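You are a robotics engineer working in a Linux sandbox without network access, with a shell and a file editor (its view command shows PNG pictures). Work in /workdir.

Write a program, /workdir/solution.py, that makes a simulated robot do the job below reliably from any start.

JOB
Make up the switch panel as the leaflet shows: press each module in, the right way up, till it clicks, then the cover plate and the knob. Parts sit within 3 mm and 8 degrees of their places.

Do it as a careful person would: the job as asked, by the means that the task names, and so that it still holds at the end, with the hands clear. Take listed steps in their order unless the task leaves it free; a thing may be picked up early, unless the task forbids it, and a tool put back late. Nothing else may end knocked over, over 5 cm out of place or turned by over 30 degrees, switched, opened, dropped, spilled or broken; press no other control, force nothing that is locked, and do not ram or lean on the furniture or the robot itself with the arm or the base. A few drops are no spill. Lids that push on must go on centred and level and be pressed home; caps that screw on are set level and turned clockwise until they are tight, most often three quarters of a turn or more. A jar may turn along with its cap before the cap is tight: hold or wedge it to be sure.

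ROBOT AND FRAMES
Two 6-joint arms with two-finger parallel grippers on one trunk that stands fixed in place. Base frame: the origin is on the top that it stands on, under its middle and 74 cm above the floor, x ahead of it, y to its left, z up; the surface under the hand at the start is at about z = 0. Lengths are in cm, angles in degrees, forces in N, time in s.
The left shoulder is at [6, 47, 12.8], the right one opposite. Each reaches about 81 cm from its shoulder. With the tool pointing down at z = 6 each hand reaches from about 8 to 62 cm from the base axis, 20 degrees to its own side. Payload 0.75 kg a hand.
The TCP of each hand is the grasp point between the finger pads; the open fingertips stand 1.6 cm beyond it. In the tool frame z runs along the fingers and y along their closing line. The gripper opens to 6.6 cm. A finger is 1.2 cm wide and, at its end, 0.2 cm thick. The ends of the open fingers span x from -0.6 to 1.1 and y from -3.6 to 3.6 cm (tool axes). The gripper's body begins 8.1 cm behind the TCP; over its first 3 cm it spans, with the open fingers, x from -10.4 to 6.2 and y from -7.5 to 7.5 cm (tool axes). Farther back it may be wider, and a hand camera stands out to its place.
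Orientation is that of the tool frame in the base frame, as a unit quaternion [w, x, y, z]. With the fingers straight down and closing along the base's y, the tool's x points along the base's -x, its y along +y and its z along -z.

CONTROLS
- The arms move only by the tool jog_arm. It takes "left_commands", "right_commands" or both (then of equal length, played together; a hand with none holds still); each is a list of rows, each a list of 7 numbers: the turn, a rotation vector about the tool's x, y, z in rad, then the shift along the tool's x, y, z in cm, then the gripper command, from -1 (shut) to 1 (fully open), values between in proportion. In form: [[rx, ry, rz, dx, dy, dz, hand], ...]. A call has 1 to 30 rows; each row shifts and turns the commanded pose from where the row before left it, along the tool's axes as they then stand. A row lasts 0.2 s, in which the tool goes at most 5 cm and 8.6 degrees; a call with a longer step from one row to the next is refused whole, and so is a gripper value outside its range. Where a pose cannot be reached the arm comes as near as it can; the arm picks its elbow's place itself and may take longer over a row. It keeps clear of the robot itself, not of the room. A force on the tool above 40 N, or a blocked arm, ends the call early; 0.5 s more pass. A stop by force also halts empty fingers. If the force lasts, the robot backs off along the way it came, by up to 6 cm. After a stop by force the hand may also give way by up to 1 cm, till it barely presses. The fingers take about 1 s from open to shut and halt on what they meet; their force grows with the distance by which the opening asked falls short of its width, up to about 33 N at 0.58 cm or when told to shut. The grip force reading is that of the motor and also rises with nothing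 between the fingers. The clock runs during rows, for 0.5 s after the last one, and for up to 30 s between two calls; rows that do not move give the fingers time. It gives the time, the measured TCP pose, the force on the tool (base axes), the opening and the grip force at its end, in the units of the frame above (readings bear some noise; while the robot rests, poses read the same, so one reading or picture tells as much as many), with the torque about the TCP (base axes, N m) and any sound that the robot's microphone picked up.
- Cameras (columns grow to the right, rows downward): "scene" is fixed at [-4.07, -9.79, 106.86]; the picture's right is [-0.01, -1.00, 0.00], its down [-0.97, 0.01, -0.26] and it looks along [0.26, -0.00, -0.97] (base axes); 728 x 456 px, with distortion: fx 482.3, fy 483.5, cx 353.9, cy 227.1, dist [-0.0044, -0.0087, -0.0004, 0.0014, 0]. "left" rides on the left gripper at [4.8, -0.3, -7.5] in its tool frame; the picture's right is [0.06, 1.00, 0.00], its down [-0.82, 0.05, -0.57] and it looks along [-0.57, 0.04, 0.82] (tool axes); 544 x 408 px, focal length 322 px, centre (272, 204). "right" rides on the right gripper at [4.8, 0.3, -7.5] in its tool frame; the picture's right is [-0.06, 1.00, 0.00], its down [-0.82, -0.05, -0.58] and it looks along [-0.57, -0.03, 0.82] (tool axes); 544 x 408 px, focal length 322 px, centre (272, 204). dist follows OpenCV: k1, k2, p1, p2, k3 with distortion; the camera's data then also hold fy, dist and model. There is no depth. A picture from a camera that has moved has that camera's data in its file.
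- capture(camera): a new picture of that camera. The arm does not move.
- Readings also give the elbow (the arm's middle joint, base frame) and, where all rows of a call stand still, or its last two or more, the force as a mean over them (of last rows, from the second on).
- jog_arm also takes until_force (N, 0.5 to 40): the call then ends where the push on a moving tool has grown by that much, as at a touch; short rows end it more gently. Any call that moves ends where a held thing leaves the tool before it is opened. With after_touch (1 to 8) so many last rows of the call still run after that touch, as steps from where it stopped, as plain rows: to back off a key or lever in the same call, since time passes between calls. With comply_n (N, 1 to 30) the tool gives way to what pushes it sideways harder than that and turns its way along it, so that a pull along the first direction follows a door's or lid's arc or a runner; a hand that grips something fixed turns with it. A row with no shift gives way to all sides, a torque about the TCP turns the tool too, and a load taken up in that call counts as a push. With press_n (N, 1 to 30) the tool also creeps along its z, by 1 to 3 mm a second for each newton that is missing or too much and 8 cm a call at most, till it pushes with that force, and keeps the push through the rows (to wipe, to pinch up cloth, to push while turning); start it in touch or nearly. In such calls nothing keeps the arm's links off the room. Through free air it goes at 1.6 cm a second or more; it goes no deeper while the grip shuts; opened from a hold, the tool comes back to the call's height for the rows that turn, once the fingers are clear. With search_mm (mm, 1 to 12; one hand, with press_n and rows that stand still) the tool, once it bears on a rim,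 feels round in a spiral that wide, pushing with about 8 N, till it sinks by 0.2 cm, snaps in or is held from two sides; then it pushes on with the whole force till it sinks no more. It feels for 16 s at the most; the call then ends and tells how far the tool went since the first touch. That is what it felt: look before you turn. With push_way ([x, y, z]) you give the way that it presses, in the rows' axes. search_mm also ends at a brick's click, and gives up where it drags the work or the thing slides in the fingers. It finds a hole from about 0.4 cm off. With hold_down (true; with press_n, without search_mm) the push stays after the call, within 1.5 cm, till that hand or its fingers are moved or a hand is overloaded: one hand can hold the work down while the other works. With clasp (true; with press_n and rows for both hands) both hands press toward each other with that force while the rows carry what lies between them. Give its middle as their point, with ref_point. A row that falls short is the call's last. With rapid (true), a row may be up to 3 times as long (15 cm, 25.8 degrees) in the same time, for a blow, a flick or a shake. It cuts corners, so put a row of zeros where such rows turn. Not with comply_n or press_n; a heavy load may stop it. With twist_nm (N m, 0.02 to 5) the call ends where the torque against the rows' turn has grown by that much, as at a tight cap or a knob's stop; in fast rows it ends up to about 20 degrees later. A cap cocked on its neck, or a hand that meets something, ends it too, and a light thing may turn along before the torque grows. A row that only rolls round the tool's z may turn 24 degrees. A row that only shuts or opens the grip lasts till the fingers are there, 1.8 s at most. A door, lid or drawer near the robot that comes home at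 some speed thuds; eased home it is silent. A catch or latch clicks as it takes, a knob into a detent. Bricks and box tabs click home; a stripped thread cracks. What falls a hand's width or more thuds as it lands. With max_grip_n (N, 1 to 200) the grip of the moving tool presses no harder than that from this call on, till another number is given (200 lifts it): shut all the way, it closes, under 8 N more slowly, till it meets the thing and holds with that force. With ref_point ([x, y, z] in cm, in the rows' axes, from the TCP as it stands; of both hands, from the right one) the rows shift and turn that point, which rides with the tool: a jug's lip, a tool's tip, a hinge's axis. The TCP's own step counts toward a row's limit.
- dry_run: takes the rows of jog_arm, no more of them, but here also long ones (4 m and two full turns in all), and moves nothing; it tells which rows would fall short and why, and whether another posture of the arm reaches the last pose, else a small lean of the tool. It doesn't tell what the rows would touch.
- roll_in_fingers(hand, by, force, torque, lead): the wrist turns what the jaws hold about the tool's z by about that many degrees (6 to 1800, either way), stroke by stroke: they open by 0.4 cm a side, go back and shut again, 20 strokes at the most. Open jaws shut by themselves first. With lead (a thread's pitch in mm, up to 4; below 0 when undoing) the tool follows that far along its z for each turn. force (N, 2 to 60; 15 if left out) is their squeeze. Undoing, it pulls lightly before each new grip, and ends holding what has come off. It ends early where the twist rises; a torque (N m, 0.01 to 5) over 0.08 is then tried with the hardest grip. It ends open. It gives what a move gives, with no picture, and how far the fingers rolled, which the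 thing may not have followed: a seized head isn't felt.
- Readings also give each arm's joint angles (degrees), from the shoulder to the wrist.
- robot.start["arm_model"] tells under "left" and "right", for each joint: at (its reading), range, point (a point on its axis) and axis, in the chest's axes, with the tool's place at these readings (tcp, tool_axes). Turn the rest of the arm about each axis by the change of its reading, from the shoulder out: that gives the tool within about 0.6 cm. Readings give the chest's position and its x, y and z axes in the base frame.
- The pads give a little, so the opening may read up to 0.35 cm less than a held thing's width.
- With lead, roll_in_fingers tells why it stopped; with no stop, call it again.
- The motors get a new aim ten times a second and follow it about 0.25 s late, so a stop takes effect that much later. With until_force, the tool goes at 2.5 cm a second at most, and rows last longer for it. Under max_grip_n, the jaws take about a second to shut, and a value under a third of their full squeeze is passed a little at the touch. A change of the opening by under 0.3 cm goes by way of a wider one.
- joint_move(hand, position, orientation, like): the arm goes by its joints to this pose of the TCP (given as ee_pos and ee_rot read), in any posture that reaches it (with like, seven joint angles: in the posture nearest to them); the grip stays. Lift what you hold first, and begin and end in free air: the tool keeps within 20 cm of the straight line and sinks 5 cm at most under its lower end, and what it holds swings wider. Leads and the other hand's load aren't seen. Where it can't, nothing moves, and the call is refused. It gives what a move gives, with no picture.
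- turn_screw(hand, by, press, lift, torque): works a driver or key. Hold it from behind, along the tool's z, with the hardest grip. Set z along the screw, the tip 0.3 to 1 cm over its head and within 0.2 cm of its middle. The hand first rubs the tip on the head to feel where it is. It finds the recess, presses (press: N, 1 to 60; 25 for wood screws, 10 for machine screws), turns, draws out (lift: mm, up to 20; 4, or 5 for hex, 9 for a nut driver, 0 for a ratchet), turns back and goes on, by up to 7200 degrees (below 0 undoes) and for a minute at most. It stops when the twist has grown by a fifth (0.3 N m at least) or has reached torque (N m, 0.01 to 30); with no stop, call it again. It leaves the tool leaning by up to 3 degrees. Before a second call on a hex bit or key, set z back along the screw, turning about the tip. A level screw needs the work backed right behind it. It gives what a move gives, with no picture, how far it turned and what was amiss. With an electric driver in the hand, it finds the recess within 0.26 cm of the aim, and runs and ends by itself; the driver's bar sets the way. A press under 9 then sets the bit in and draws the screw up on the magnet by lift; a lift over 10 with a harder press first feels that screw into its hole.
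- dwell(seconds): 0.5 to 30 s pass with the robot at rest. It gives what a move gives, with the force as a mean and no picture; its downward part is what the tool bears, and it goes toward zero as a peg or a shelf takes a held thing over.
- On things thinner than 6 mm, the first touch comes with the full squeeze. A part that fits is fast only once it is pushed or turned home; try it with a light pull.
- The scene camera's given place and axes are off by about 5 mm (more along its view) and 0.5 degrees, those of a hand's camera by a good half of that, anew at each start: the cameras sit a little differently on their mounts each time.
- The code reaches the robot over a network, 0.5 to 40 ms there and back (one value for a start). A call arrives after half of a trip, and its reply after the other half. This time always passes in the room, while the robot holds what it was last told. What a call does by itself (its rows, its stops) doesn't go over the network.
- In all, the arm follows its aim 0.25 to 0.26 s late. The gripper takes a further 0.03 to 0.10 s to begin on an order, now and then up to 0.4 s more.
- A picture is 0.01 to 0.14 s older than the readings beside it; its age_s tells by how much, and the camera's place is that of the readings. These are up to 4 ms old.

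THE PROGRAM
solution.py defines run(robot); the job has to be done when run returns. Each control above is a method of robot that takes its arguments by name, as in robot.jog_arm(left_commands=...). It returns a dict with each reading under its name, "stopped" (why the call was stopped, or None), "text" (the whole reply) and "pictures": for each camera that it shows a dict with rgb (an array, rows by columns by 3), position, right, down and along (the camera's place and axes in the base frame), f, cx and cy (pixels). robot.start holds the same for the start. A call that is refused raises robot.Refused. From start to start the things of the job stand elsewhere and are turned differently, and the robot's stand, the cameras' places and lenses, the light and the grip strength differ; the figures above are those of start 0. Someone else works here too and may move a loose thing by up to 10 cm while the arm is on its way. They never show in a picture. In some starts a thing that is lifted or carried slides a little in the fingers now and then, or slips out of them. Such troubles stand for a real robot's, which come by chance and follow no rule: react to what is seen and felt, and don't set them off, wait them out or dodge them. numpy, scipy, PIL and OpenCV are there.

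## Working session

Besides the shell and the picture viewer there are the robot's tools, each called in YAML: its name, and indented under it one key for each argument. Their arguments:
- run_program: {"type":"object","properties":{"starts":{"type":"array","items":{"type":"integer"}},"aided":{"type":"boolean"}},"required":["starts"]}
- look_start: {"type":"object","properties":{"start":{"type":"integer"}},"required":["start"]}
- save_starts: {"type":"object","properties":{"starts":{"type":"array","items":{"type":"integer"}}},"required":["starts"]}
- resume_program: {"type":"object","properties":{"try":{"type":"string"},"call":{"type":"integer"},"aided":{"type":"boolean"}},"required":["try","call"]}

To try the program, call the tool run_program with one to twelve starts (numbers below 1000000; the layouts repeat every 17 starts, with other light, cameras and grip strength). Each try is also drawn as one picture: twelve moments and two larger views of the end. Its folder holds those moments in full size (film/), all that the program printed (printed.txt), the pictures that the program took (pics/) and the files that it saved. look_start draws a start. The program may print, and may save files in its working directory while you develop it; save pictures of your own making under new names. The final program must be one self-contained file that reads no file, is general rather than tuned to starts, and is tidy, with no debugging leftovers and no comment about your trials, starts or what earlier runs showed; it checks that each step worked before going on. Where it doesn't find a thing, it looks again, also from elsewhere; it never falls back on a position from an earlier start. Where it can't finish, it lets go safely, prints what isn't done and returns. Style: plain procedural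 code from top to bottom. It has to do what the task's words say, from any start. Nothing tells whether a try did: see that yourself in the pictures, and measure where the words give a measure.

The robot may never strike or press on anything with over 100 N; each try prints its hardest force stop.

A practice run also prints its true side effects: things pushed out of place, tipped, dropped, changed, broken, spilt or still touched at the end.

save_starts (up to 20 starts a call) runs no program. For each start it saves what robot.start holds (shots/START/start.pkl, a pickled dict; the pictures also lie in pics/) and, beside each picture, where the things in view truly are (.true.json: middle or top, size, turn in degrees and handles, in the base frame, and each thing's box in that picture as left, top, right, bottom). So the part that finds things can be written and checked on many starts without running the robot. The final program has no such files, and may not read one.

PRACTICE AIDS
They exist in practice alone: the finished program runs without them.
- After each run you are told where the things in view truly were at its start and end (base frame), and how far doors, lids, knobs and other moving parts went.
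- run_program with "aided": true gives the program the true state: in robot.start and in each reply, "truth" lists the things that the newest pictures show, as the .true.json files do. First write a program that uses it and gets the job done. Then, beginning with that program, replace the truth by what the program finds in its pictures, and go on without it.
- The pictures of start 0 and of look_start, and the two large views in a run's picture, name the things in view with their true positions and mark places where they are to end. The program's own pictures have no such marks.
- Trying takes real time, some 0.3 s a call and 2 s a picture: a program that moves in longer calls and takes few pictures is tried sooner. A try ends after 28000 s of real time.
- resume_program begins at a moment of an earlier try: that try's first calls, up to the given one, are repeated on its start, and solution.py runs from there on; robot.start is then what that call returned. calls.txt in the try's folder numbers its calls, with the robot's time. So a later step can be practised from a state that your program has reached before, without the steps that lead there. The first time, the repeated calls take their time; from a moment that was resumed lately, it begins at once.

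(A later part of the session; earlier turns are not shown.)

View /workdir/v/a.png

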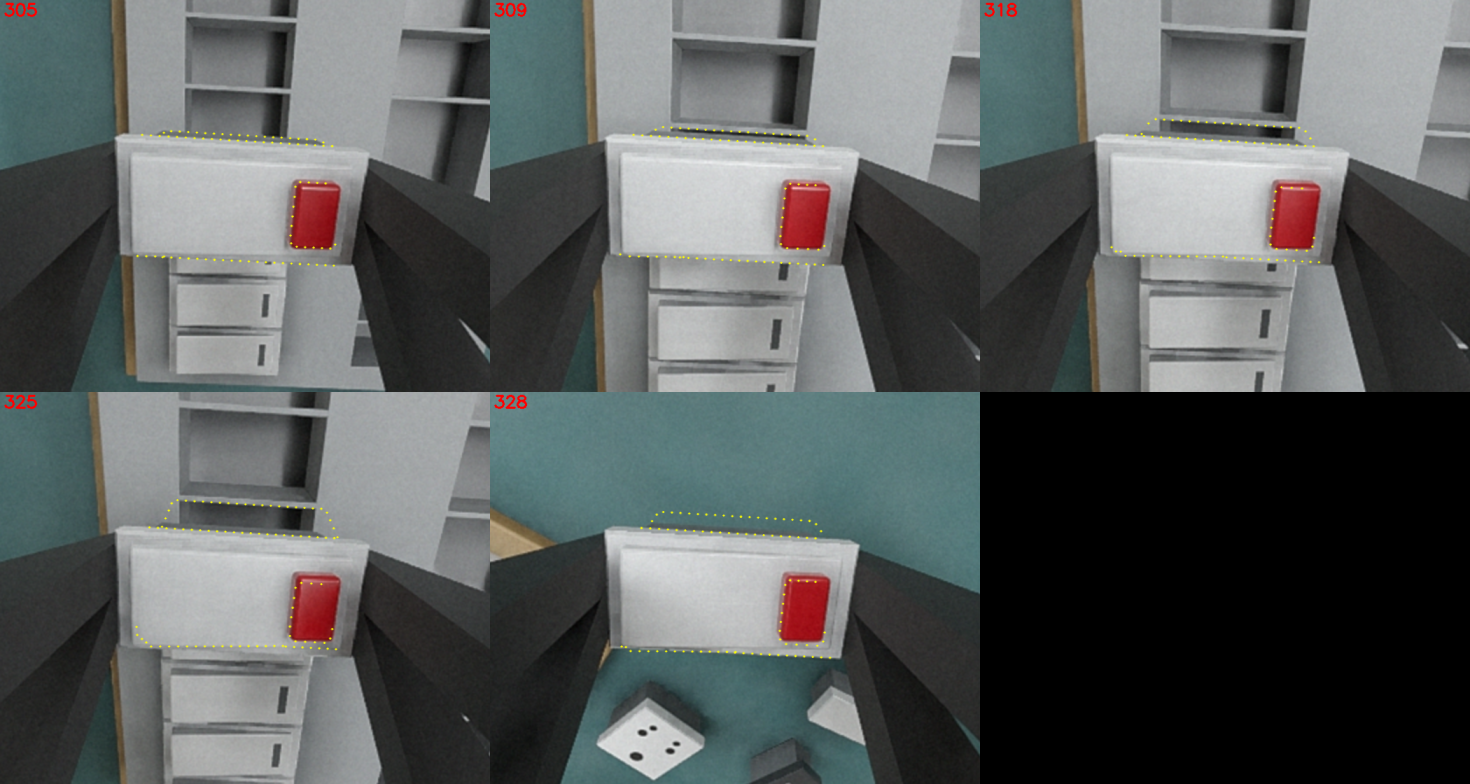

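```bash
cd /workdir && ls && wc -l src/*.py harness.py dev.py && cat build.sh && cat src/a_base.py src/b_parts.py
```

```text
__pycache__
build.sh
core1.py
dev.py
dryR.npy
exp.py
faces.pkl
fits4.pkl
harness.py
kin0.py
mos.py
p007.pkl
pan.pkl
pics
plot.py
resume.py
runs
shots
solution.py
src
src_011
src_old
start0
t1.py
t10.py
t11.py
t12.py
t13.py
t14.py
t15.py
t16.py
t17.py
t18.py
t19.py
t2.py
t20.py
t21.py
t22.py
t23.py
t24.py
t25.py
t26.py
t27.py
t3.py
t4.py
t5.py
t6.py
t7.py
t8.py
t9.py
v
vis0.py
x1.py
x2.py
   60 src/a_base.py
   87 src/b_parts.py
  396 src/c_vision.py
  187 src/d_arm.py
  151 src/e_room.py
  197 src/f_look.py
  111 src/g_plan.py
  293 src/h_job.py
   40 harness.py
   23 dev.py
 1545 total
cd /workdir; cat src/[a-y]_*.py harness.py > solution.py; python3 -m py_compile solution.py; wc -l solution.py
"""Make up the switch panel: press in the thirteen modules, then the cover plate and the knob.

Lengths are in cm and angles in degrees. A pose is a 4 x 4 matrix. The frame of a part has its origin
under the part's middle, y toward the top of the leaflet and z out of its face.
"""
import itertools

import cv2
import numpy as np
from scipy.optimize import least_squares
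from scipy.spatial import ConvexHull
from scipy.spatial.transform import Rotation

# ---------------------------------------------------------------- poses


def pose(turn=(0, 0, 0), shift=(0, 0, 0)):
    """Pose from a rotation vector in degrees and a shift."""
    result = np.eye(4)
    result[:3, :3] = cv2.Rodrigues(np.radians(np.asarray(turn, float)))[0]
    result[:3, 3] = shift
    return result


def moved(x=0.0, y=0.0, z=0.0):
    return pose(shift=(x, y, z))


def turned(x=0.0, y=0.0, z=0.0):
    return pose(turn=(x, y, z))


def inverse(a):
    result = np.eye(4)
    result[:3, :3] = a[:3, :3].T
    result[:3, 3] = -a[:3, :3].T @ a[:3, 3]
    return result


def carry(a, points):
    return np.asarray(points, float) @ a[:3, :3].T + a[:3, 3]


def six(a):
    """Rotation vector in degrees and shift of a pose."""
    return np.r_[Rotation.from_matrix(a[:3, :3]).as_rotvec(degrees=True), a[:3, 3]]


def gap(a, b):
    """Turn and shift from b to a along the outer axes."""
    return np.r_[six(a @ inverse(b))[:3], a[:3, 3] - b[:3, 3]]


def heading(a):
    return np.degrees(np.arctan2(a[1, 0], a[0, 0]))


def norm(vector):
    return float(np.linalg.norm(vector))


# ---------------------------------------------------------------- the parts, as lists of convex solids

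PITCH = 2.25
ROW_Y = 3.65
FRAME_TOP = 5.15
FRAME_HALF = (10.08, 7.475)
BODY_HEIGHT = 2.2
FACE_HEIGHT = 3.05
LEAFLET_ROWS = (("plain", "plain", "plain", "plain", "red", "blank", "regulator"),
                ("charger", "amber", "red", "socket", "red", "socket"))
COVER_BARS = ((10.37, 1.32, 0, 0), (10.37, 0.895, 0, 6.875), (10.37, 0.895, 0, -6.875), (0.645, 7.77, 9.725, 0),
              (0.645, 7.77, -9.725, 0))
WIDE = ("socket", "regulator")
SHADE = {"white": 1.0, "grey": 0.7, "knob": 0.55, "rim": 0.75, "amber": 0.6, "red": 0.4, "slot": 0.4,
         "dark": 0.3, "mark": 0.25, None: 0.5}
TINT = {"white": (1, 1, 1), "knob": (0.72, 0.72, 0.72), "rim": (0.9, 0.9, 0.9), "amber": (0.95, 0.62, 0.22),
        "red": (0.8, 0.25, 0.27), "dark": (0.36, 0.36, 0.36), "mark": (0.28, 0.28, 0.28)}


def slab(half_x, half_y, z, x=0.0, y=0.0, slope=0.0):
    corners = np.array([(-1, -1), (1, -1), (1, 1), (-1, 1)]) * (half_x, half_y) + (x, y)
    return np.c_[corners, z + slope * corners[:, 1]]


def disc(radius, z, x=0.0, y=0.0, count=16):
    angles = np.arange(count) * 2 * np.pi / count
    return np.c_[x + radius * np.cos(angles), y + radius * np.sin(angles), np.full(count, z)]


def half_width(kind):
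    return PITCH * (1 if kind in WIDE else 0.5)


def module_solids(kind):
    half, top = half_width(kind), FACE_HEIGHT
    body = np.vstack([slab(half - 0.325, 1.6, 0), slab(half - 0.125, 1.8, 0.25), slab(half - 0.125, 1.8, BODY_HEIGHT)])
    plate = np.vstack([slab(half - 0.09, 2.18, BODY_HEIGHT), slab(half - 0.025, 2.245, BODY_HEIGHT + 0.07),
                       slab(half - 0.025, 2.245, top - 0.07), slab(half - 0.09, 2.18, top)])
    solids = [(body, "dark"), (plate, "dark" if kind == "charger" else "white")]
    if kind in ("plain", "red"):
        solids.append((np.vstack([slab(0.9, 1.95, top), slab(0.9, 1.95, top + 0.27, slope=0.095)]), "white"))
    if kind == "plain":
        solids.append((slab(0.5, 0.12, top + 0.28, y=-1.53, slope=0.095), "mark"))
    if kind == "red":
        solids.append((np.vstack([slab(0.55, 0.38, top + 0.15, y=-1.27), slab(0.55, 0.38, top + 0.5, y=-1.27)]), "red"))
    if kind == "amber":
        solids.append((np.vstack([slab(0.69, 1.27, top), slab(0.64, 1.22, top + 0.4)]), "amber"))
    if kind == "charger":
        for y, half_x, half_y in ((0.97, 0.73, 0.3), (-0.55, 0.48, 0.19)):
            solids += [(slab(half_x, half_y, top, y=y), "rim"), (slab(half_x - 0.12, half_y - 0.11, top, y=y), "mark")]
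    if kind == "socket":
        for x, y, radius in ((0, 1.25, 0.42), (-1.07, -0.62, 0.3), (1.07, -0.62, 0.3), (-0.89, -1.37, 0.24),
                             (0.89, -1.37, 0.24)):
            solids.append((disc(radius, top, x, y), "mark"))
    if kind == "regulator":
        for step, angle in enumerate(np.radians([200, 145, 90, 35, -20])):
            solids.append((disc(0.07 + 0.033 * step, top, 1.8 * np.cos(angle), 1.8 * np.sin(angle), 8), "mark"))
        solids.append((np.vstack([disc(0.3, top), disc(0.3, top + 1.1)]), "knob"))
    return solids


def leaflet_slots():
    """Kind and place on the frame's top of each module, in the leaflet's order."""
    slots = []
    for row, y in zip(LEAFLET_ROWS, (ROW_Y, -ROW_Y)):
        x = -4 * PITCH
        for kind in row:
            slots.append({"kind": kind, "x": x + half_width(kind), "y": y})
            x += 2 * half_width(kind)
    return slots


def seat(slot):
    """Pose on the frame of a module that is home in its slot."""
    return moved(slot["x"], slot["y"], -BODY_HEIGHT)


SOLIDS = {kind: module_solids(kind) for row in LEAFLET_ROWS for kind in row}
SOLIDS["knob"] = [(np.vstack([disc(1.18, 0, count=20), disc(1.18, 1.6, count=20)]), "knob")]
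SOLIDS["cover"] = [(slab(half_x, half_y, 0.8, x, y), "white") for half_x, half_y, x, y in COVER_BARS]
SOLIDS["frame"] = [(slab(*FRAME_HALF, 0), "grey")] + [
    (slab(half_width(slot["kind"]) - 0.063, 1.868, 0, slot["x"], slot["y"]), "slot") for slot in leaflet_slots()]

BODIES = {kind: [np.vstack([points for points, _ in solids])] for kind, solids in SOLIDS.items()}
BODIES["cover"] = [np.vstack([top, top * (1, 1, 0)]) for top, _ in SOLIDS["cover"]]
FACES = {kind: solids[1:] if solids[0][1] == "dark" else solids for kind, solids in SOLIDS.items()}
```

```bash
cd /workdir && cat src/c_vision.py
```

```text
# ---------------------------------------------------------------- pictures


def given_place(picture):
    left, _, right = np.linalg.svd(np.stack([picture["right"], picture["down"], picture["along"]], 1))
    place = moved(*picture["position"])
    place[:3, :3] = left @ right
    return place


def pixels(view, points):
    """Where points given in the camera's frame show in its picture."""
    depth = np.maximum(points[..., 2], 0.3)
    x, y = points[..., 0] / depth, points[..., 1] / depth
    if "dist" in view:
        k1, k2, p1, p2, k3 = view["dist"]
        r = np.minimum(x * x + y * y, 2.0)
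        gain = 1 + r * (k1 + r * (k2 + r * k3))
        x, y = x * gain + 2 * p1 * x * y + p2 * (r + 2 * x * x), y * gain + p1 * (r + 2 * y * y) + 2 * p2 * x * y
    return np.stack([view["f"] * x + view["cx"] - 0.5, view.get("fy", view["f"]) * y + view["cy"] - 0.5], -1)


def world_pixels(view, points):
    return pixels(view, carry(inverse(view["place"]), points))


def sample(image, at):
    return cv2.remap(image, at[..., 0].astype(np.float32), at[..., 1].astype(np.float32), cv2.INTER_LINEAR)


def fill_hull(image, at, value):
    hull = cv2.convexHull(np.clip(at, -4000, 4000).astype(np.float32))
    cv2.fillConvexPoly(image, np.round(hull * 8).astype(np.int32), value, cv2.LINE_8, 3)


def soft_step(value, width):
    return 0.5 + 0.5 * np.tanh(value / (2 * width))


def make_view(picture, place):
    """A picture with its camera's place and, for each pixel, its likeness to table, light, dark and warm."""
    view = {key: picture[key] for key in ("f", "fy", "cx", "cy", "dist") if key in picture}
    rgb = np.asarray(picture["rgb"], np.float32)
    smooth = cv2.GaussianBlur(rgb, (0, 0), 0.9) + 4
    teal = np.log((smooth[..., 1] + smooth[..., 2]) / (2 * smooth[..., 0]))
    light = np.log(smooth[..., 1])
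    lit = smooth[..., 1] > 45
    table = lit & (abs(teal - np.percentile(teal[lit], 95)) < 0.1)
    teal -= np.median(teal[table])
    light -= np.median(light[table])
    is_table, is_warm, is_light = soft_step(teal + 0.14, 0.025), soft_step(-teal - 0.55, 0.05), soft_step(light + 0.12, 0.07)
    neutral = (1 - is_table) * (1 - is_warm)
    view.update(place=place, rgb=rgb, free=np.ones(rgb.shape[:2], np.float32),
                smooth=cv2.GaussianBlur(rgb, (0, 0), 0.7),
                classes=np.dstack([is_table, neutral * is_light, neutral * (1 - is_light), is_warm]).astype(np.float32))
    return view


def blocked(view, hulls, margin=3):
    """The view's map of usable pixels, less the given convex bodies of the world."""
    free = np.ones_like(view["free"])
    for points in hulls:
        local = carry(inverse(view["place"]), points)
        ahead, behind = local[local[:, 2] > 2, None], local[None, local[:, 2] <= 2]
        cuts = ahead + (behind - ahead) * (ahead[..., 2:] - 2) / (ahead[..., 2:] - behind[..., 2:])
        if len(ahead):
            fill_hull(free, pixels(view, np.vstack([ahead[:, 0], cuts.reshape(-1, 3)])), 0)
    return cv2.erode(free, np.ones((2 * margin + 1, 2 * margin + 1))) * view["free"]


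def layers(solids, local):
    """Solids from the farthest to the nearest, for a part posed in the camera's frame."""
    above = inverse(local)[2, 3] > max(points[:, 2].max() for points, _ in solids[:2])
    return solids if above else solids[::-1]


def inside(polygon, at):
    sides = np.roll(polygon, -1, 0) - polygon
    offsets = at[:, None] - polygon[None]
    return (sides[:, 0] * offsets[..., 1] - sides[:, 1] * offsets[..., 0] >= 0).all(1)


def outline(view, solids, local, free):
    """Points on a part's visible outlines and their normals in the picture, which point to the lighter side.

    Also tells for each point how much an edge counts that gets darker that way instead.
    """
    drawn = []
    for points, paint in layers(solids, local):
        at = pixels(view, carry(local, points))
        order = cv2.convexHull(at.astype(np.float32), returnPoints=False).ravel()
        drawn.append((points[order], at[order], paint))
    corners, owners = np.vstack([d[0] for d in drawn]), np.repeat(range(len(drawn)), [len(d[0]) for d in drawn])
    sides = np.vstack([np.roll(d[0], -1, 0) - d[0] for d in drawn])
    spans = np.vstack([np.roll(d[1], -1, 0) - d[1] for d in drawn])
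    lengths = np.linalg.norm(spans, axis=1)
    counts = np.clip(lengths / np.clip(lengths.sum() / 150, 2, 6), 1, 60).astype(int) * (lengths >= 1)
    side = np.repeat(range(len(counts)), counts)
    shares = (np.arange(len(side)) - np.repeat(np.cumsum(counts) - counts, counts) + 0.5) / counts[side]
    points, owners = corners[side] + shares[:, None] * sides[side], owners[side]
    normals = spans[side, ::-1] * (1, -1) / lengths[side, None]
    in_camera = carry(local, points)
    at = pixels(view, in_camera)
    shades = np.array([SHADE[paint] for _, _, paint in drawn] + [SHADE[None]])
    within, beyond = np.full(len(at), -1), np.full(len(at), -1)
    for index, (_, polygon, _) in enumerate(drawn):
        if len(polygon) > 2:
            within[inside(polygon, at - 0.3 * normals)] = index
            beyond[inside(polygon, at + 0.6 * normals)] = index
    step = shades[beyond] - shades[owners]
    keep = (within <= owners) & (step != 0) & (in_camera[:, 2] > 1)
    if len(at):
        keep &= sample(free, at[None])[0] > 0.99
    doubt = np.where(beyond >= 0, 0, np.where(abs(step) < 0.1, 1, 0.5))
    return points[keep], normals[keep] * np.sign(step[keep, None]), doubt[keep]


def nearest_edges(view, at, normals, doubt, reach):
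    """Offset along each normal to the best edge nearby, and whether there is one."""
    steps = np.arange(-reach - 1.5, reach + 1.6, 0.5)
    across = np.stack([-normals[:, 1], normals[:, 0]], 1)
    line = at[:, None] + steps[None, :, None] * normals[:, None]
    profile = sum(sample(view["smooth"], line + side * across[:, None]) for side in (-1.5, 0, 1.5)) / 3
    rise = np.linalg.norm(profile[:, 2:] ** 2 - profile[:, :-2] ** 2, axis=2)
    change = np.log((profile[:, 2:] + 20) / (profile[:, :-2] + 20))
    contrast = np.sqrt(np.mean(change ** 2, 2))
    trust = np.where(change.sum(2) > 0, 1, doubt[:, None])
    steps = steps[1:-1]
    peaks = (rise[:, 1:-1] >= rise[:, :-2]) & (rise[:, 1:-1] >= rise[:, 2:])
    merit = peaks * np.sqrt(np.minimum(contrast, 0.25) * trust)[:, 1:-1] * np.exp(-0.5 * (steps[1:-1] / reach) ** 2)
    rows, best = np.arange(len(at)), merit.argmax(1) + 1
    before, peak, after = rise[rows, best - 1], rise[rows, best], rise[rows, best + 1]
    offsets = steps[best] + 0.25 * np.clip((before - after) / np.minimum(before - 2 * peak + after, -1e-6), -1, 1)
    return offsets, (merit.max(1) > 0) & (contrast[rows, best] > 0.028)


def best_shift(view, solids, starts, free, reach):
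    """Of the given poses, each slid about in the picture by up to reach pixels, the one that lies best on edges."""
    smooth = cv2.GaussianBlur(np.log(view["smooth"][..., :2].mean(2) + 20), (0, 0), 1.6)
    slope = np.dstack([cv2.Sobel(smooth, cv2.CV_32F, 1, 0), cv2.Sobel(smooth, cv2.CV_32F, 0, 1)]) / 8
    slope *= (free / (np.linalg.norm(slope, axis=2) + 0.015))[..., None]
    half = reach // 2
    slope = np.pad(slope[::2, ::2], ((half + 1, half + 1), (half + 1, half + 1), (0, 0)))
    best_score, best = -np.inf, starts[0]
    for start in starts:
        local = inverse(view["place"]) @ start
        points, normals, doubt = outline(view, solids, local, np.ones_like(free))
        score = np.zeros((2 * half + 1, 2 * half + 1))
        for (u, v), normal, weight in zip(np.round(pixels(view, carry(local, points)) / 2).astype(int) + 1, normals, doubt):
            rise = slope[v:v + 2 * half + 1, u:u + 2 * half + 1] @ normal
            score += np.maximum(rise, -weight * rise)
        score /= np.sqrt(len(points) + 1)
        if score.max() > best_score:
            v, u = np.unravel_index(score.argmax(), score.shape)
            turn = np.degrees(np.array([(half - v) * 1.86, (u - half) * 1.8, 0]) / view["f"])
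            best_score, best = score.max(), view["place"] @ pose(turn) @ local
    return best


def fit_edges(view, solids, expected, pivot, slack, free, start=None, reaches=(6, 4, 3, 2, 2)):
    """Pose of a part that lays its outlines on the picture's edges, and the share of outline that found an edge.

    The part may turn and shift from its expected pose by about slack, along the axes of the pose pivot.
    """
    to_camera, on_pivot = inverse(view["place"]) @ pivot, inverse(pivot) @ expected
    values = np.zeros(6) if start is None else six(inverse(pivot) @ start @ inverse(on_pivot))
    prior, share = np.diag(1 / np.asarray(slack, float) ** 2), 0.0

    def local(v):
        return to_camera @ pose(v[:3], v[3:]) @ on_pivot

    for reach in reaches:
        points, normals, doubt = outline(view, solids, local(values), free)
        if len(points) < 12:
            return expected, 0.0
        at = pixels(view, carry(local(values), points))
        offsets, found = nearest_edges(view, at, normals, doubt, reach)
        targets = at + offsets[:, None] * normals
        slopes = np.stack([((pixels(view, carry(local(values + step), points)) - at) * normals).sum(1) * 1e3
                           for step in np.eye(6) * 1e-3], 1)
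        for _ in range(4):
            miss = ((targets - pixels(view, carry(local(values), points))) * normals).sum(1)
            weights = found / (1 + (miss / (0.25 * reach)) ** 2) / (0.5 * reach) ** 2
            values = values + np.linalg.solve(slopes.T @ (slopes * weights[:, None]) + prior,
                                              slopes.T @ (weights * miss) - prior @ values)
        share = float(np.mean(found & (abs(miss) < 1.2)))
    return view["place"] @ local(values), share


def close_up(view, centre, scale, size):
    """A made-up camera at the view's place that looks straight at a point, with the map of its pixels."""
    eye = view["place"][:3, 3]
    along = (centre - eye) / norm(centre - eye)
    right = np.cross(view["place"][:3, 1], along)
    right /= norm(right)
    place = moved(*eye)
    place[:3, :3] = np.stack([right, np.cross(along, right), along], 1)
    camera = {"place": place, "f": scale * norm(centre - eye), "cx": size / 2, "cy": size / 2}
    u, v = np.meshgrid(*2 * [(np.arange(size) + 0.5 - size / 2) / camera["f"]])
    return camera, world_pixels(view, carry(place, 50 * np.dstack([u, v, np.ones_like(u)])))


def paint_part(camera, solids, place, image, colours):
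    local = inverse(camera["place"]) @ place
    for points, paint in layers(solids, local):
        fill_hull(image, pixels(camera, carry(local, points)), colours[paint])
    return image


# ---------------------------------------------------------------- finding the loose parts

MATCH = {"white": (-1, 1, -0.4, 0.8), "dark": (-0.5, -0.8, 0.8, -0.8), "knob": (-1, 1, 0.4, -1)}
HALO = (0, -1, -0.35, -0.3)
MODULE_LYING = (turned(y=87), turned(y=-87), turned(x=77), turned(x=-77), turned(x=180))
LYING = {"blank": MODULE_LYING, "socket": MODULE_LYING, "charger": MODULE_LYING, "knob": (turned(y=90), turned(y=180))}
FAMILY = {"blank": ("blank", "plain", "red", "amber"), "socket": WIDE, "charger": ("charger",), "knob": ("knob",)}


def shape_of(kind):
    return next(shape for shape, kinds in FAMILY.items() if kind in kinds)


def middle(kind):
    return np.array([0, 0, 0.8 if kind == "knob" else 1.7])


def resting(kind, attitude, x, y, floor=0.0):
    """Pose of a part in this attitude that rests on the floor with its middle over x, y."""
    place = attitude @ moved(*-middle(kind))
    lowest = min(carry(place, points)[:, 2].min() for points, _ in SOLIDS[kind][:2])
    return moved(x, y, floor - lowest) @ place


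def match_shape(view, free, x, y, attitudes, floor=0.0):
    """The shape and pose, out of the given (shape, attitude) pairs, that explain most of the picture near x, y."""
    scale, size, slide = 6, 84, 13
    camera, lookup = close_up(view, np.array([x, y, floor + 1.7]), scale, size)
    seen = sample(free, lookup)
    classes = sample(view["classes"], lookup) * seen[..., None]
    best = None
    for shape, attitude in attitudes:
        place = resting(shape, attitude, x, y, floor)
        weights = paint_part(camera, SOLIDS[shape][:2], place, np.zeros((size, size, 4), np.float32), MATCH)
        body = (weights[..., 0] < 0).astype(np.uint8)
        weights[cv2.dilate(body, np.ones((7, 7))) > cv2.dilate(body, np.ones((3, 3)))] = HALO
        inner = np.s_[slide:-slide, slide:-slide]
        scores = cv2.matchTemplate(classes, weights[inner], cv2.TM_CCORR)
        if best is None or scores.max() > best[0]:
            v, u = np.unravel_index(scores.argmax(), scores.shape)
            ideal = weights[inner].max(2)
            shown = float((ideal * seen[v:v + len(ideal), u:u + len(ideal)]).sum())
            best = (float(scores.max()), shape, place, u - slide, v - slide, shown, shown / float(ideal.sum()))
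    score, shape, place, u, v, shown, share = best
    centre, eye = carry(place, middle(shape)), camera["place"][:3, 3]
    ray = centre - eye + camera["place"][:3, :3] @ (u / scale, v / scale, 0)
    shift = eye + ray * (centre[2] - eye[2]) / ray[2] - centre
    return {"kind": shape, "place": moved(*shift) @ place, "score": score / scale ** 2,
            "match": score / max(shown, 1.0), "shown": share}


def read_face(view, free, shape, place):
    """Kind of module and way up that best explain the marks on a face, and how clearly they do."""
    scale, size = 16, 112
    centre = carry(place, (0, 0, FACE_HEIGHT))
    camera, lookup = close_up(view, centre, scale, size)
    pixel = scale * norm(centre - view["place"][:3, 3]) / view["f"]
    blur = np.hypot(1.0, 0.9 * pixel)
    seen = np.log(cv2.GaussianBlur(sample(view["rgb"], lookup), (0, 0), 1.0) + 8)
    border = 0.2 + 0.8 * pixel / scale
    face = np.zeros((size, size), np.float32)
    fill_hull(face, world_pixels(camera, carry(place, slab(half_width(shape) - border, 2.25 - border, FACE_HEIGHT + 0.1))), 1)
    v, u = np.nonzero(face * sample(free, lookup) > 0.99)
    if len(u) < 60:
        return shape, place, 0.0
    u0, v0 = (u - size / 2) / size, (v - size / 2) / size
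    trend = np.linalg.qr(np.stack([np.ones(len(u)), u0, v0, u0 * u0, u0 * v0, v0 * v0], 1))[0]

    def detail(values):
        level = values.mean(1, keepdims=True)
        colour = values - level
        return np.c_[level - trend @ (trend.T @ level), colour - colour.mean(0)].ravel()

    seen = detail(seen[v, u])
    costs = []
    for kind, yaw in itertools.product(FAMILY[shape], (0, 90, 180, 270)):
        if yaw in (90, 270) and kind not in WIDE or yaw == 180 and kind in ("blank", "amber"):
            continue
        drawn = np.full((size, size, 3), TINT[SOLIDS[kind][1][1]], np.float32)
        paint_part(camera, SOLIDS[kind][1:], place @ turned(z=yaw), drawn, TINT)
        drawn = detail(np.log(cv2.GaussianBlur(drawn, (0, 0), blur) + 0.04)[v, u])
        gain = np.clip(drawn @ seen / (drawn @ drawn + 1e-9), 0.55, 1.3)
        costs.append((float(np.sum((seen - gain * drawn) ** 2)), kind, yaw))
    costs.sort()
    return costs[0][1], place @ turned(z=costs[0][2]), costs[1][0] / costs[0][0] - 1


def refine_part(view, free, part, lying=False):
    centre = moved(*carry(part["place"], middle(part["kind"])))
    tilt = 8 if lying else 0.4
    place, share = fit_edges(view, SOLIDS[part["kind"]], part["place"], centre, (tilt, tilt, 10, 0.5, 0.5, 0.15), free,
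                                reaches=view["reaches"])
    part.update(place=place, edges=share)


def examine(view, free, x, y):
    """The part near x, y, as it stands or lies, or None."""
    upright = [(shape, turned(z=yaw)) for shape, span in (("blank", 180), ("socket", 90), ("charger", 180), ("knob", 1))
               for yaw in range(0, span, 10)]
    part = match_shape(view, free, x, y, upright)
    if part["match"] < 0.3 or part["shown"] < 0.45:
        return None
    part["range"] = norm(part["place"][:3, 3] - view["place"][:3, 3]) / view["f"]
    view["reaches"] = [max(2, r * min(1, 0.045 / part["range"])) for r in (8, 5, 3, 2)]
    refine_part(view, free, part)
    part["clear"] = 1.0
    if part["kind"] != "knob":
        shape = part["kind"]
        part["kind"], part["place"], part["clear"] = read_face(view, free, shape, part["place"])
        refine_part(view, free, part)
    return part if part["edges"] > 0.52 else None


def table_grid(step, z):
    x, y = np.meshgrid(np.arange(-10, 64, step), np.arange(-64, 64, step))
    return np.dstack([x, y, np.full(x.shape, z)])


def find_parts(view, free):
    """All loose parts that a picture shows."""
    grid = table_grid(0.25, 2.2)
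    local = carry(inverse(view["place"]), grid)
    stuff = sample((view["classes"][..., 1:] * (1, 0.7, 1)).sum(2).astype(np.float32) * free, pixels(view, local))
    stuff *= (local[..., 2] > 1) & (np.linalg.norm(local, axis=2) < 0.35 * view["f"] if "dist" in view else np.linalg.norm(local, axis=2) < 48)
    heap = cv2.GaussianBlur(stuff, (0, 0), 4)
    peaks = (heap == cv2.dilate(heap, np.ones((17, 17)))) & (heap > 0.2) & (cv2.blur(stuff, (41, 41)) < 0.6)
    parts = [examine(view, free, x, y) for x, y, _ in grid[peaks]]
    kept = []
    for part in sorted(filter(None, parts), key=lambda p: -p["score"]):
        if all(norm((part["place"] - other["place"])[:2, 3]) > 2.5 for other in kept):
            kept.append(part)
    return kept


# ---------------------------------------------------------------- finding the frame, the cover plate and the leaflet


def match_plate(view, free, z, weigh):
    """Place on a level plane where a plate's template, turned to face the robot roughly, matches best."""
    step = 0.4
    grid = table_grid(step, z)
    classes = sample(view["classes"] * free[..., None], world_pixels(view, grid))
    x, y = np.meshgrid(*2 * [np.arange(-38, 39) * step])
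    best = (-np.inf, None)
    for yaw in range(-141, -38, 3):
        local = carry(turned(z=-yaw), np.dstack([x, y, 0 * x]))
        weights = weigh(abs(local[..., 0]), abs(local[..., 1])).astype(np.float32)
        scores = cv2.matchTemplate(classes, weights, cv2.TM_CCORR) / weights.max(2).sum()
        if scores.max() > best[0]:
            row, column = np.unravel_index(scores.argmax(), scores.shape)
            best = (float(scores.max()), moved(*grid[row + 38, column + 38]) @ turned(z=yaw))
    return best


def frame_weights(x, y):
    top = (x < FRAME_HALF[0]) & (y < FRAME_HALF[1])
    slots = (x < 9) & (abs(y - ROW_Y) < 1.9)
    around = ~top & (x < FRAME_HALF[0] + 2) & (y < FRAME_HALF[1] + 2)
    return (np.multiply.outer(top & ~slots, (-1, 1, 0, -1)) + np.multiply.outer(slots, (-1.5, 0.3, 0.6, -1))
            + np.multiply.outer(around, (0.5, -1, -0.3, 1)))


def cover_weights(x, y):
    whole = (x < 10.4) & (y < 7.8)
    windows = (x < 9.05) & (abs(y - ROW_Y) < 2.3)
    around = ~whole & (x < 11.6) & (y < 9)
    return np.multiply.outer(whole & ~windows, (-1, 1, -1, -1)) + np.multiply.outer(windows | around, (0.5, -1, 0, 0.5))


def find_leaflet(view, free, frame):
    """Pose of the middle of the leaflet's front foot."""
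    face = [(x, 0.364 * z, z) for x in np.arange(-20.25, 21, 1.5) for z in (0.8, 3)]
    face += [(x, 0.364 * z, z) for x in (-20.2, 20.2) for z in np.arange(1, 12.0)]
    around = [(x, -1.0, 0) for x in np.arange(-20.25, 21, 1.5)]
    around += [(x, 0.364 * z, z) for x in (-21.8, 21.8) for z in np.arange(1, 8.0)]
    offsets = np.stack(np.meshgrid(np.arange(-16, 16, 0.6), np.arange(-25, 25, 0.6), [0.0]), -1).reshape(-1, 1, 3)
    offsets = offsets + (frame[0, 3] + 24, frame[1, 3], 0)
    light = (view["classes"][..., 1] - view["classes"][..., 0]) * free
    best = (-np.inf, None)
    for yaw in range(-120, -59, 2):
        values = sample(light, world_pixels(view, offsets + carry(turned(z=yaw), face + around)))
        scores = (values[:, :len(face)].mean(1) - values[:, len(face):].mean(1)) / 2
        if scores.max() > best[0]:
            best = (float(scores.max()), moved(*offsets[scores.argmax(), 0]) @ turned(z=yaw))
    return best
```

```bash
cd /workdir && cat src/d_arm.py src/e_room.py
```

```text
# ---------------------------------------------------------------- the arms

JOINT_LOW = np.array([-100, -95, 30, -110, 12, -163])
JOINT_HIGH = np.array([150, 66, 166, 110, 120, 163])
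FRICTION = np.array([0.33, 0.7, 0.5, 0.2, 0.22, 0.45])
SHAKE = np.array([0.6, 1.3, 1.1, 0.5, 0.55, 0.8])
SCATTER = np.array([0.1, 0.15, 0.15, 0.09, 0.15, 0.12])
FULL_OPENING = 6.6
TIP = np.array([0.28, 0, 1.6])


def shoulder(arm):
    return np.array([6, -47 * arm["side"], 12.8])


def links(arm, q):
    """Poses of the upper arm, the forearm and the tool at these joint angles."""
    side = arm["side"]
    upper = pose((0, 0, side * q[0]), shoulder(arm)) @ turned(y=q[1])
    fore = upper @ pose((0, q[2], 0), (6, 0, 30))
    wrist = fore @ pose((0, 0, side * q[3]), (0, 0, 30)) @ turned(y=q[4])
    return upper, fore, wrist @ pose((0, 0, side * q[5]), (0, 0, 20))


def angles(arm, tool):
    """Joint angles, elbow up, that bring the tool to a pose (or each of many), or as near as the arm is long."""
    side, upper, offset = arm["side"], np.hypot(6, 30), np.arctan2(6, 30)
    x, y, z = np.moveaxis(tool[..., :3, 3] - 20 * tool[..., :3, 2] - shoulder(arm), -1, 0)
    bend = np.arccos(np.clip((x * x + y * y + z * z - upper ** 2 - 30 ** 2) / (60 * upper), -1, 1))
    lift = np.arctan2(np.hypot(x, y), z) - np.arctan2(30 * np.sin(bend), upper + 30 * np.cos(bend))
    swing, pitch = np.arctan2(y, x), lift + bend
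    east, north, up = np.moveaxis(tool[..., :3, :3], (-2, -1), (0, 1))
    outward, across = np.cos(swing) * east + np.sin(swing) * north, np.cos(swing) * north - np.sin(swing) * east
    under, along = np.cos(pitch) * outward - np.sin(pitch) * up, np.sin(pitch) * outward + np.cos(pitch) * up
    return np.degrees(np.stack([side * swing, lift - offset, bend + offset, side * np.arctan2(across[2], under[2]),
                                np.arccos(np.clip(along[2], -1, 1)), side * np.arctan2(along[1], -along[0])], -1))


def in_range(q, margin):
    return np.all((q >= JOINT_LOW + margin) & (q <= JOINT_HIGH - margin), axis=-1)


def make_arm(robot, hand):
    """q holds the joint readings, aim their commands, errors the offsets of the joints and of the camera."""
    arm = {"robot": robot, "hand": hand, "side": 1 if hand == "right" else -1, "errors": np.zeros(12), "sightings": [],
           "q": np.array(robot.start["arm_model"][hand]["at"])[[0, 1, 3, 4, 5, 6]], "learned": np.zeros((2, 6)),
           "opening": FULL_OPENING, "width": robot.start[hand + "_width"], "held": None, "aim_known": False,
           "heard": ""}
    arm["aim"] = arm["q"].copy()
    arm["mount"] = inverse(links(arm, arm["q"])[2]) @ given_place(robot.start["pictures"][hand])
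    return arm


def true_tool(arm):
    return links(arm, arm["q"] + arm["errors"][:6])[2]


def true_camera(arm, q, errors):
    return links(arm, q + errors[:6])[2] @ arm["mount"] @ pose(errors[6:9], errors[9:])


def take_reading(arm, reply):
    w, x, y, z = reply[arm["hand"] + "_ee_rot"]
    tool = pose(Rotation.from_quat([x, y, z, w]).as_rotvec(degrees=True), reply[arm["hand"] + "_ee_pos"])
    arm.update(q=angles(arm, tool), width=reply[arm["hand"] + "_width"], reply=reply)
    arm["heard"] += reply.get("heard") or ""


def send(arm, aims, **options):
    """Command these joint angles one after the other. False if they are out of range or the robot stopped."""
    if not np.all(in_range(np.array(aims), -4) | np.all(np.array(aims) == arm["aim"], axis=1)):
        trace("OUT OF RANGE", aims[-1])
        return False
    rows, last = [], links(arm, arm["aim"])[2]
    for aim in aims:
        whole = six(inverse(last) @ links(arm, aim)[2])
        count = int(max(norm(whole[:3]) / 8.4, norm(whole[3:]) / 4.9)) + 1
        origin = last
        for share in np.arange(1, count + 1) / count:
            reached = origin @ pose(whole[:3] * share, whole[3:] * share)
            step, last = six(inverse(last) @ reached), reached
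            rows.append([*np.radians(step[:3]).tolist(), *step[3:].tolist(), 2 * arm["opening"] / FULL_OPENING - 1])
    for first in range(0, len(rows), 30):
        take_reading(arm, arm["robot"].jog_arm(**{arm["hand"] + "_commands": rows[first:first + 30]}, **options))
        if arm["reply"]["stopped"]:
            arm.update(aim=arm["q"].copy(), aim_known=False)
            return False
    arm["aim"] = np.array(aims[-1])
    return True


def lead(arm, q, way):
    """How far a command has to lie beyond the angles q, against weight and friction, for joints that move this way."""
    upper, fore, tool = links(arm, q)
    centre = carry(tool, (0, 0, -15))
    levers = [np.cross(link[:3, 1], centre - link[:3, 3])[2] for link in (upper, fore)]
    sag = np.array([0, levers[0] / 41, levers[1] / 60, 0, 0, 0])
    return sag + way * FRICTION + (arm["learned"] * [1 - way, 1 + way]).sum(0) / 2


def reset_aim(arm):
    """Tell the robot outright where to hold the hand, so that its command is known again."""
    aim = arm["q"] + lead(arm, arm["q"], np.zeros(6))
    tool = links(arm, aim)[2]
    x, y, z, w = Rotation.from_matrix(tool[:3, :3]).as_quat().tolist()
    take_reading(arm, arm["robot"].joint_move(hand=arm["hand"], position=tool[:3, 3].tolist(), orientation=[w, x, y, z],
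                                              like=np.insert(aim, 2, 0).tolist()))
    arm.update(aim=aim, aim_known=True)


def follow(arm, path, learn=0.0, **options):
    """Lead the tool through these true poses, a row for each. False if the robot stopped on the way."""
    goal, way, aims = arm["q"], np.zeros(6), []
    for tool in path:
        step = angles(arm, tool) - arm["errors"][:6] - goal
        going = abs(step) > 0.05
        way, goal = np.where(going, np.sign(step), way), goal + step * going
        aims.append(goal + lead(arm, goal, way))
    if not send(arm, aims + aims[-1:], **options):
        return False
    arm["learned"] += learn * np.clip(goal - arm["q"], -0.5, 0.5) * np.stack([way < 0, way > 0])
    return True


def eased(count):
    """Shares of a way for so many rows, slow at the start and slower at the end."""
    time = np.arange(1, count + 1) / count
    speed = np.minimum(np.minimum(time / 0.2, (1.05 - time) / 0.4), 1)
    return np.cumsum(speed) / speed.sum()


def straight(start, goal, speed):
    """Poses along a straight move, about speed cm apart."""
    whole = six(inverse(start) @ goal)
    count = int(1.4 * max(norm(whole[3:]) / speed, norm(whole[:3]) / 5)) + 2
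    return [start @ pose(whole[:3] * share, whole[3:] * share) for share in eased(count)]


def glide(arm, goal, speed=1.5, learn=0.3):
    return follow(arm, straight(true_tool(arm), goal, speed), learn)


def swung(arm, tool, rise):
    """A pose after the shoulder alone has raised it."""
    q = angles(arm, tool)
    q[1] -= np.degrees(rise / norm((tool[:3, 3] - shoulder(arm))[:2]))
    return links(arm, q)[2]


def dip(arm, depth):
    """Lower the tool by the shoulder alone: the other joints stay put, so it strays least to the side."""
    tool = true_tool(arm)
    return follow(arm, [swung(arm, tool, -depth * share) for share in eased(int(3 * abs(depth)) + 3)])


def settle(arm, goal, point, tolerance):
    """Bring a point of the tool to within a tolerance of where the goal pose puts it.

    Joints stick and slip, so only those that help most are moved, each with a fading shake about its new angle.
    """
    def misses(q):
        return gap(links(arm, q + arm["errors"][:6])[2] @ moved(*point), goal @ moved(*point)) / tolerance

    extra = np.zeros(6)
    for _ in range(8):
        q, miss = arm["q"], misses(arm["q"])
        if max(abs(miss)) < 1:
            break
        slopes = np.stack([(misses(q + step) - miss) * 10 for step in np.eye(6) * 0.1], 1)
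        options = []
        for used in np.array(list(itertools.product((0, 1), repeat=6))[1:]):
            step = -np.linalg.pinv(slopes * used) @ miss * used
            options.append((norm(miss + slopes @ step) ** 2 + 0.2 * np.sum((slopes * used * SCATTER) ** 2), step))
        step = min(options, key=lambda option: option[0])[1]
        centre = q + step + lead(arm, q + step, np.zeros(6)) + extra
        if not send(arm, [centre + np.sign(step) * SHAKE * share for share in (1, -0.88, 0.76, -0.64, 0.52, -0.4, 0)]):
            return False
        short = np.clip(q + step - arm["q"], -0.6, 0.6) * (step != 0)
        extra += 0.25 * short
        arm["learned"] += 0.15 * short
    return True


def set_opening(arm, opening):
    arm["opening"] = float(np.clip(opening, 0, FULL_OPENING))
    send(arm, [arm["aim"]])

# ---------------------------------------------------------------- keeping clear of things

CARRY_HEIGHT = 13.5
RISE = 3.5


def block(x, y, z):
    return np.array(list(itertools.product(x, y, z)), float)


def column(radius, low, high, x=0.0, y=0.0):
    return np.vstack([disc(radius, low, x, y, 12), disc(radius, high, x, y, 12)])


def fingers(width):
    """Both fingers as convex bodies in the tool's frame, as far back as the hand's camera sees them."""
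    one = np.vstack([block((-0.2, 0.75), (0, 0.2), (1.6,)), block((-2.15, 2.7), (0.25, 2), (-5,)),
                     block((-2.15, 2.7), (0.25, 8), (-5.5,))]) + (0, width / 2, 0)
    return [one, one * (1, -1, 1)]


GRIPPER = [block((-4, 4), (-7.5, 7.5), (-14, -8.1)), block((-10.4, -4), (-4, 4), (-14, -8.1)),
           block((4, 6.8), (-2.6, 2.6), (-12, -6.6)), column(4.5, -24, -14)]
GRIPPER_SKIN = np.vstack([block(np.linspace(low[0], high[0], 4), np.linspace(low[1], high[1], 5), (low[2], high[2]))
                          for low, high in ((body.min(0), body.max(0)) for body in GRIPPER[:3])] + GRIPPER[3:])


def part_hull(kind, place):
    return carry(place, np.vstack(BODIES[kind]))


def arm_hulls(arm):
    upper, fore, tool = links(arm, arm["q"] + arm["errors"][:6])
    hulls = [carry(upper, np.vstack([column(5, -5, 5), column(5, 25, 35, x=6)])), carry(fore, column(4.5, -4, 34))]
    return hulls + [carry(tool, body) for body in GRIPPER + fingers(arm["width"])]


def fixture_hulls(job):
    """The camera mast, the feet of the arms, the leaflet, the cover plate's rest, and the panel on its board."""
    hulls = [np.vstack([disc(2.5, 7), disc(2.5, 58, -17)]), column(5.2, 0, 5), column(3.4, 0, 11)]
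    for y in (-47, 47):
        hulls += [column(10.2, 0, 1.6, 6, y), column(6.5, 0, 9, 6, y), column(4.5, 0, 17, 6, y),
                  block((-14.5, 6), (y - 5.5, y + 5.5), (0, 7))]
    hulls.append(carry(job["leaflet"], np.vstack([block((-21.5, 21.5), (-0.5, 19.8), (0,)),
                                                  block((-21.5, 21.5), (9, 10.3), (27,))])))
    hulls += [carry(rest, block((-8.5, 8.5), (-7.5, 7.5), (0, 1.3))) for rest in job["rests"]]
    hulls.append(carry(job["frame"], block((-12.5, 12.5), (-9.9, 9.9), (-FRAME_TOP, 1.5 - FRAME_TOP))))
    hulls.append(carry(job["frame"], block((-10.4, 10.4), (-7.8, 7.8), (-FRAME_TOP, 0.8 * job["cover_home"]))))
    return hulls + [part_hull(slot["kind"], job["frame"] @ seat(slot)) for slot in job["slots"] if slot["home"]]


def obstacles(job, arm=None, but=None):
    """Faces of the convex bodies on the table, and where each body's faces begin; with an arm, the other arm too."""
    hulls = fixture_hulls(job) + [part_hull(part["kind"], part["place"]) for part in job["parts"] if part is not but]
    hulls += [hull for other in job["arms"] if arm and other is not arm for hull in arm_hulls(other)]
    faces = [np.unique(ConvexHull(hull).equations.round(4), axis=0) for hull in hulls]
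    return np.vstack(faces), np.cumsum([0] + [len(f) for f in faces[:-1]])


def distances(bodies, points):
    faces, firsts = bodies
    return np.maximum.reduceat(points @ faces[:, :3].T + faces[:, 3], firsts, axis=1).min(1)


def finger_skin(width):
    back = np.array([0, 0.8, 1.6, 2.6, 4, 6, 8])
    return np.array([(TIP[0] + x * (0.5 + 0.29 * b), side * (width / 2 + y * (0.2 + 0.27 * b)), TIP[2] - b)
                     for b in back for x in (-1, 1) for y in (0, 1) for side in (-1, 1)])


def room_for(arm, bodies, tool, extra):
    """Least distance from any obstacle of the gripper, the forearm and some more points of the tool's frame."""
    fore = links(arm, angles(arm, tool))[1]
    return min(distances(bodies, carry(tool, GRIPPER_SKIN)).min() - 0.7, distances(bodies, carry(tool, extra)).min(),
               distances(bodies, carry(fore, block((0,), (0,), range(0, 31, 5)))).min() - 5)


def raised(tool, height):
    return moved(z=max(0.0, height - tool[2, 3])) @ tool


def hover(tool):
    """Where a low pose (or each of many) is come at from: first straight up, then back along the fingers."""
    result = moved(z=RISE) @ tool
    back = np.maximum(0, CARRY_HEIGHT - result[..., 2:3, 3]) / np.maximum(-result[..., 2:3, 2], 0.3)
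    result[..., :3, 3] -= back * result[..., :3, 2]
    return result


def rise(arm):
    """Take the tool up to carrying height. False if the robot stopped on the way."""
    tool = true_tool(arm)
    if tool[2, 3] > CARRY_HEIGHT - 1.5:
        return True
    corner = moved(z=RISE) @ tool
    path = straight(tool, corner, 1.5) + straight(corner, hover(tool), 2.5)
    if not in_range(angles(arm, np.array(path)), -1).all():
        path = [swung(arm, tool, (CARRY_HEIGHT - tool[2, 3]) * share) for share in eased(8)]
    return follow(arm, path)


def sweep(arm, start, goal):
    """Poses along a move of the joints in step, kept from sinking on the way."""
    q0, q1 = angles(arm, start), angles(arm, goal)
    probes = [links(arm, q)[2] for q in np.linspace(q0, q1, 7)]
    steps = np.array([gap(b, a) for a, b in zip(probes, probes[1:])])
    rows = 6 * max(np.linalg.norm(steps[:, 3:], axis=1).max() / 4.3, np.linalg.norm(steps[:, :3], axis=1).max() / 7.8)
    return [raised(links(arm, q0 + s * (q1 - q0))[2], start[2, 3] + s * (goal[2, 3] - start[2, 3]))
            for s in eased(int(1.36 * rows) + 2)]


def drawn_in(arm, tool, radius, height):
    """The tool at the same swing and roll of the arm, but upright and at another distance and height."""
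    q = angles(arm, tool)
    swing = pose((0, 0, arm["side"] * q[0]), shoulder(arm) * (1, 1, 0))
    return swing @ pose((0, 180, 0), (radius, 0, height)) @ turned(z=arm["side"] * q[5])


def travel(job, arm, goal):
    """Bring the tool to a pose at carrying height or above, round whatever is in the way."""
    if not rise(arm):
        return False
    if not arm["aim_known"]:
        reset_aim(arm)
    start, bodies = true_tool(arm), obstacles(job, arm)
    extra = finger_skin(arm["width"])
    if arm["held"]:
        extra = np.vstack([extra, part_hull(arm["held"]["kind"], arm["held"]["in_hand"])])
    wanted = min(2.5, room_for(arm, bodies, start, extra), room_for(arm, bodies, goal, extra)) - 0.5
    best = (-np.inf, None)
    detours = [[drawn_in(arm, end, radius, height) for end in (start, goal)]
               for radius, height in ((36, 17), (30, 20), (24, 26))]
    for stops in [[]] + [detour[k] for detour in detours for k in (np.s_[:1], np.s_[1:], np.s_[:])]:
        legs = [sweep(arm, a, b) for a, b in zip([start] + stops, stops + [goal])]
        path = np.array([tool for leg in legs for tool in leg])
        if not in_range(angles(arm, path), -2).all():
            continue
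        room = min(room_for(arm, bodies, tool, extra) for tool in path)
        best = max(best, (room, legs), key=lambda option: option[0])
        if room > wanted:
            break
    return best[0] > min(wanted, 0.5) and all(follow(arm, leg) for leg in best[1])


def park(job, arm, swing=0):
    """Draw the hand back to its own side."""
    goal = pose((0, 0, arm["side"] * swing), shoulder(arm) * (1, 1, 0)) @ pose((0, 180, 0), (25, 0, 27))
    goal = goal @ turned(z=arm["side"] * np.clip(arm["q"][5], -60, 60))
    if norm((goal - true_tool(arm))[:3, 3]) > 4:
        travel(job, arm, goal)
```

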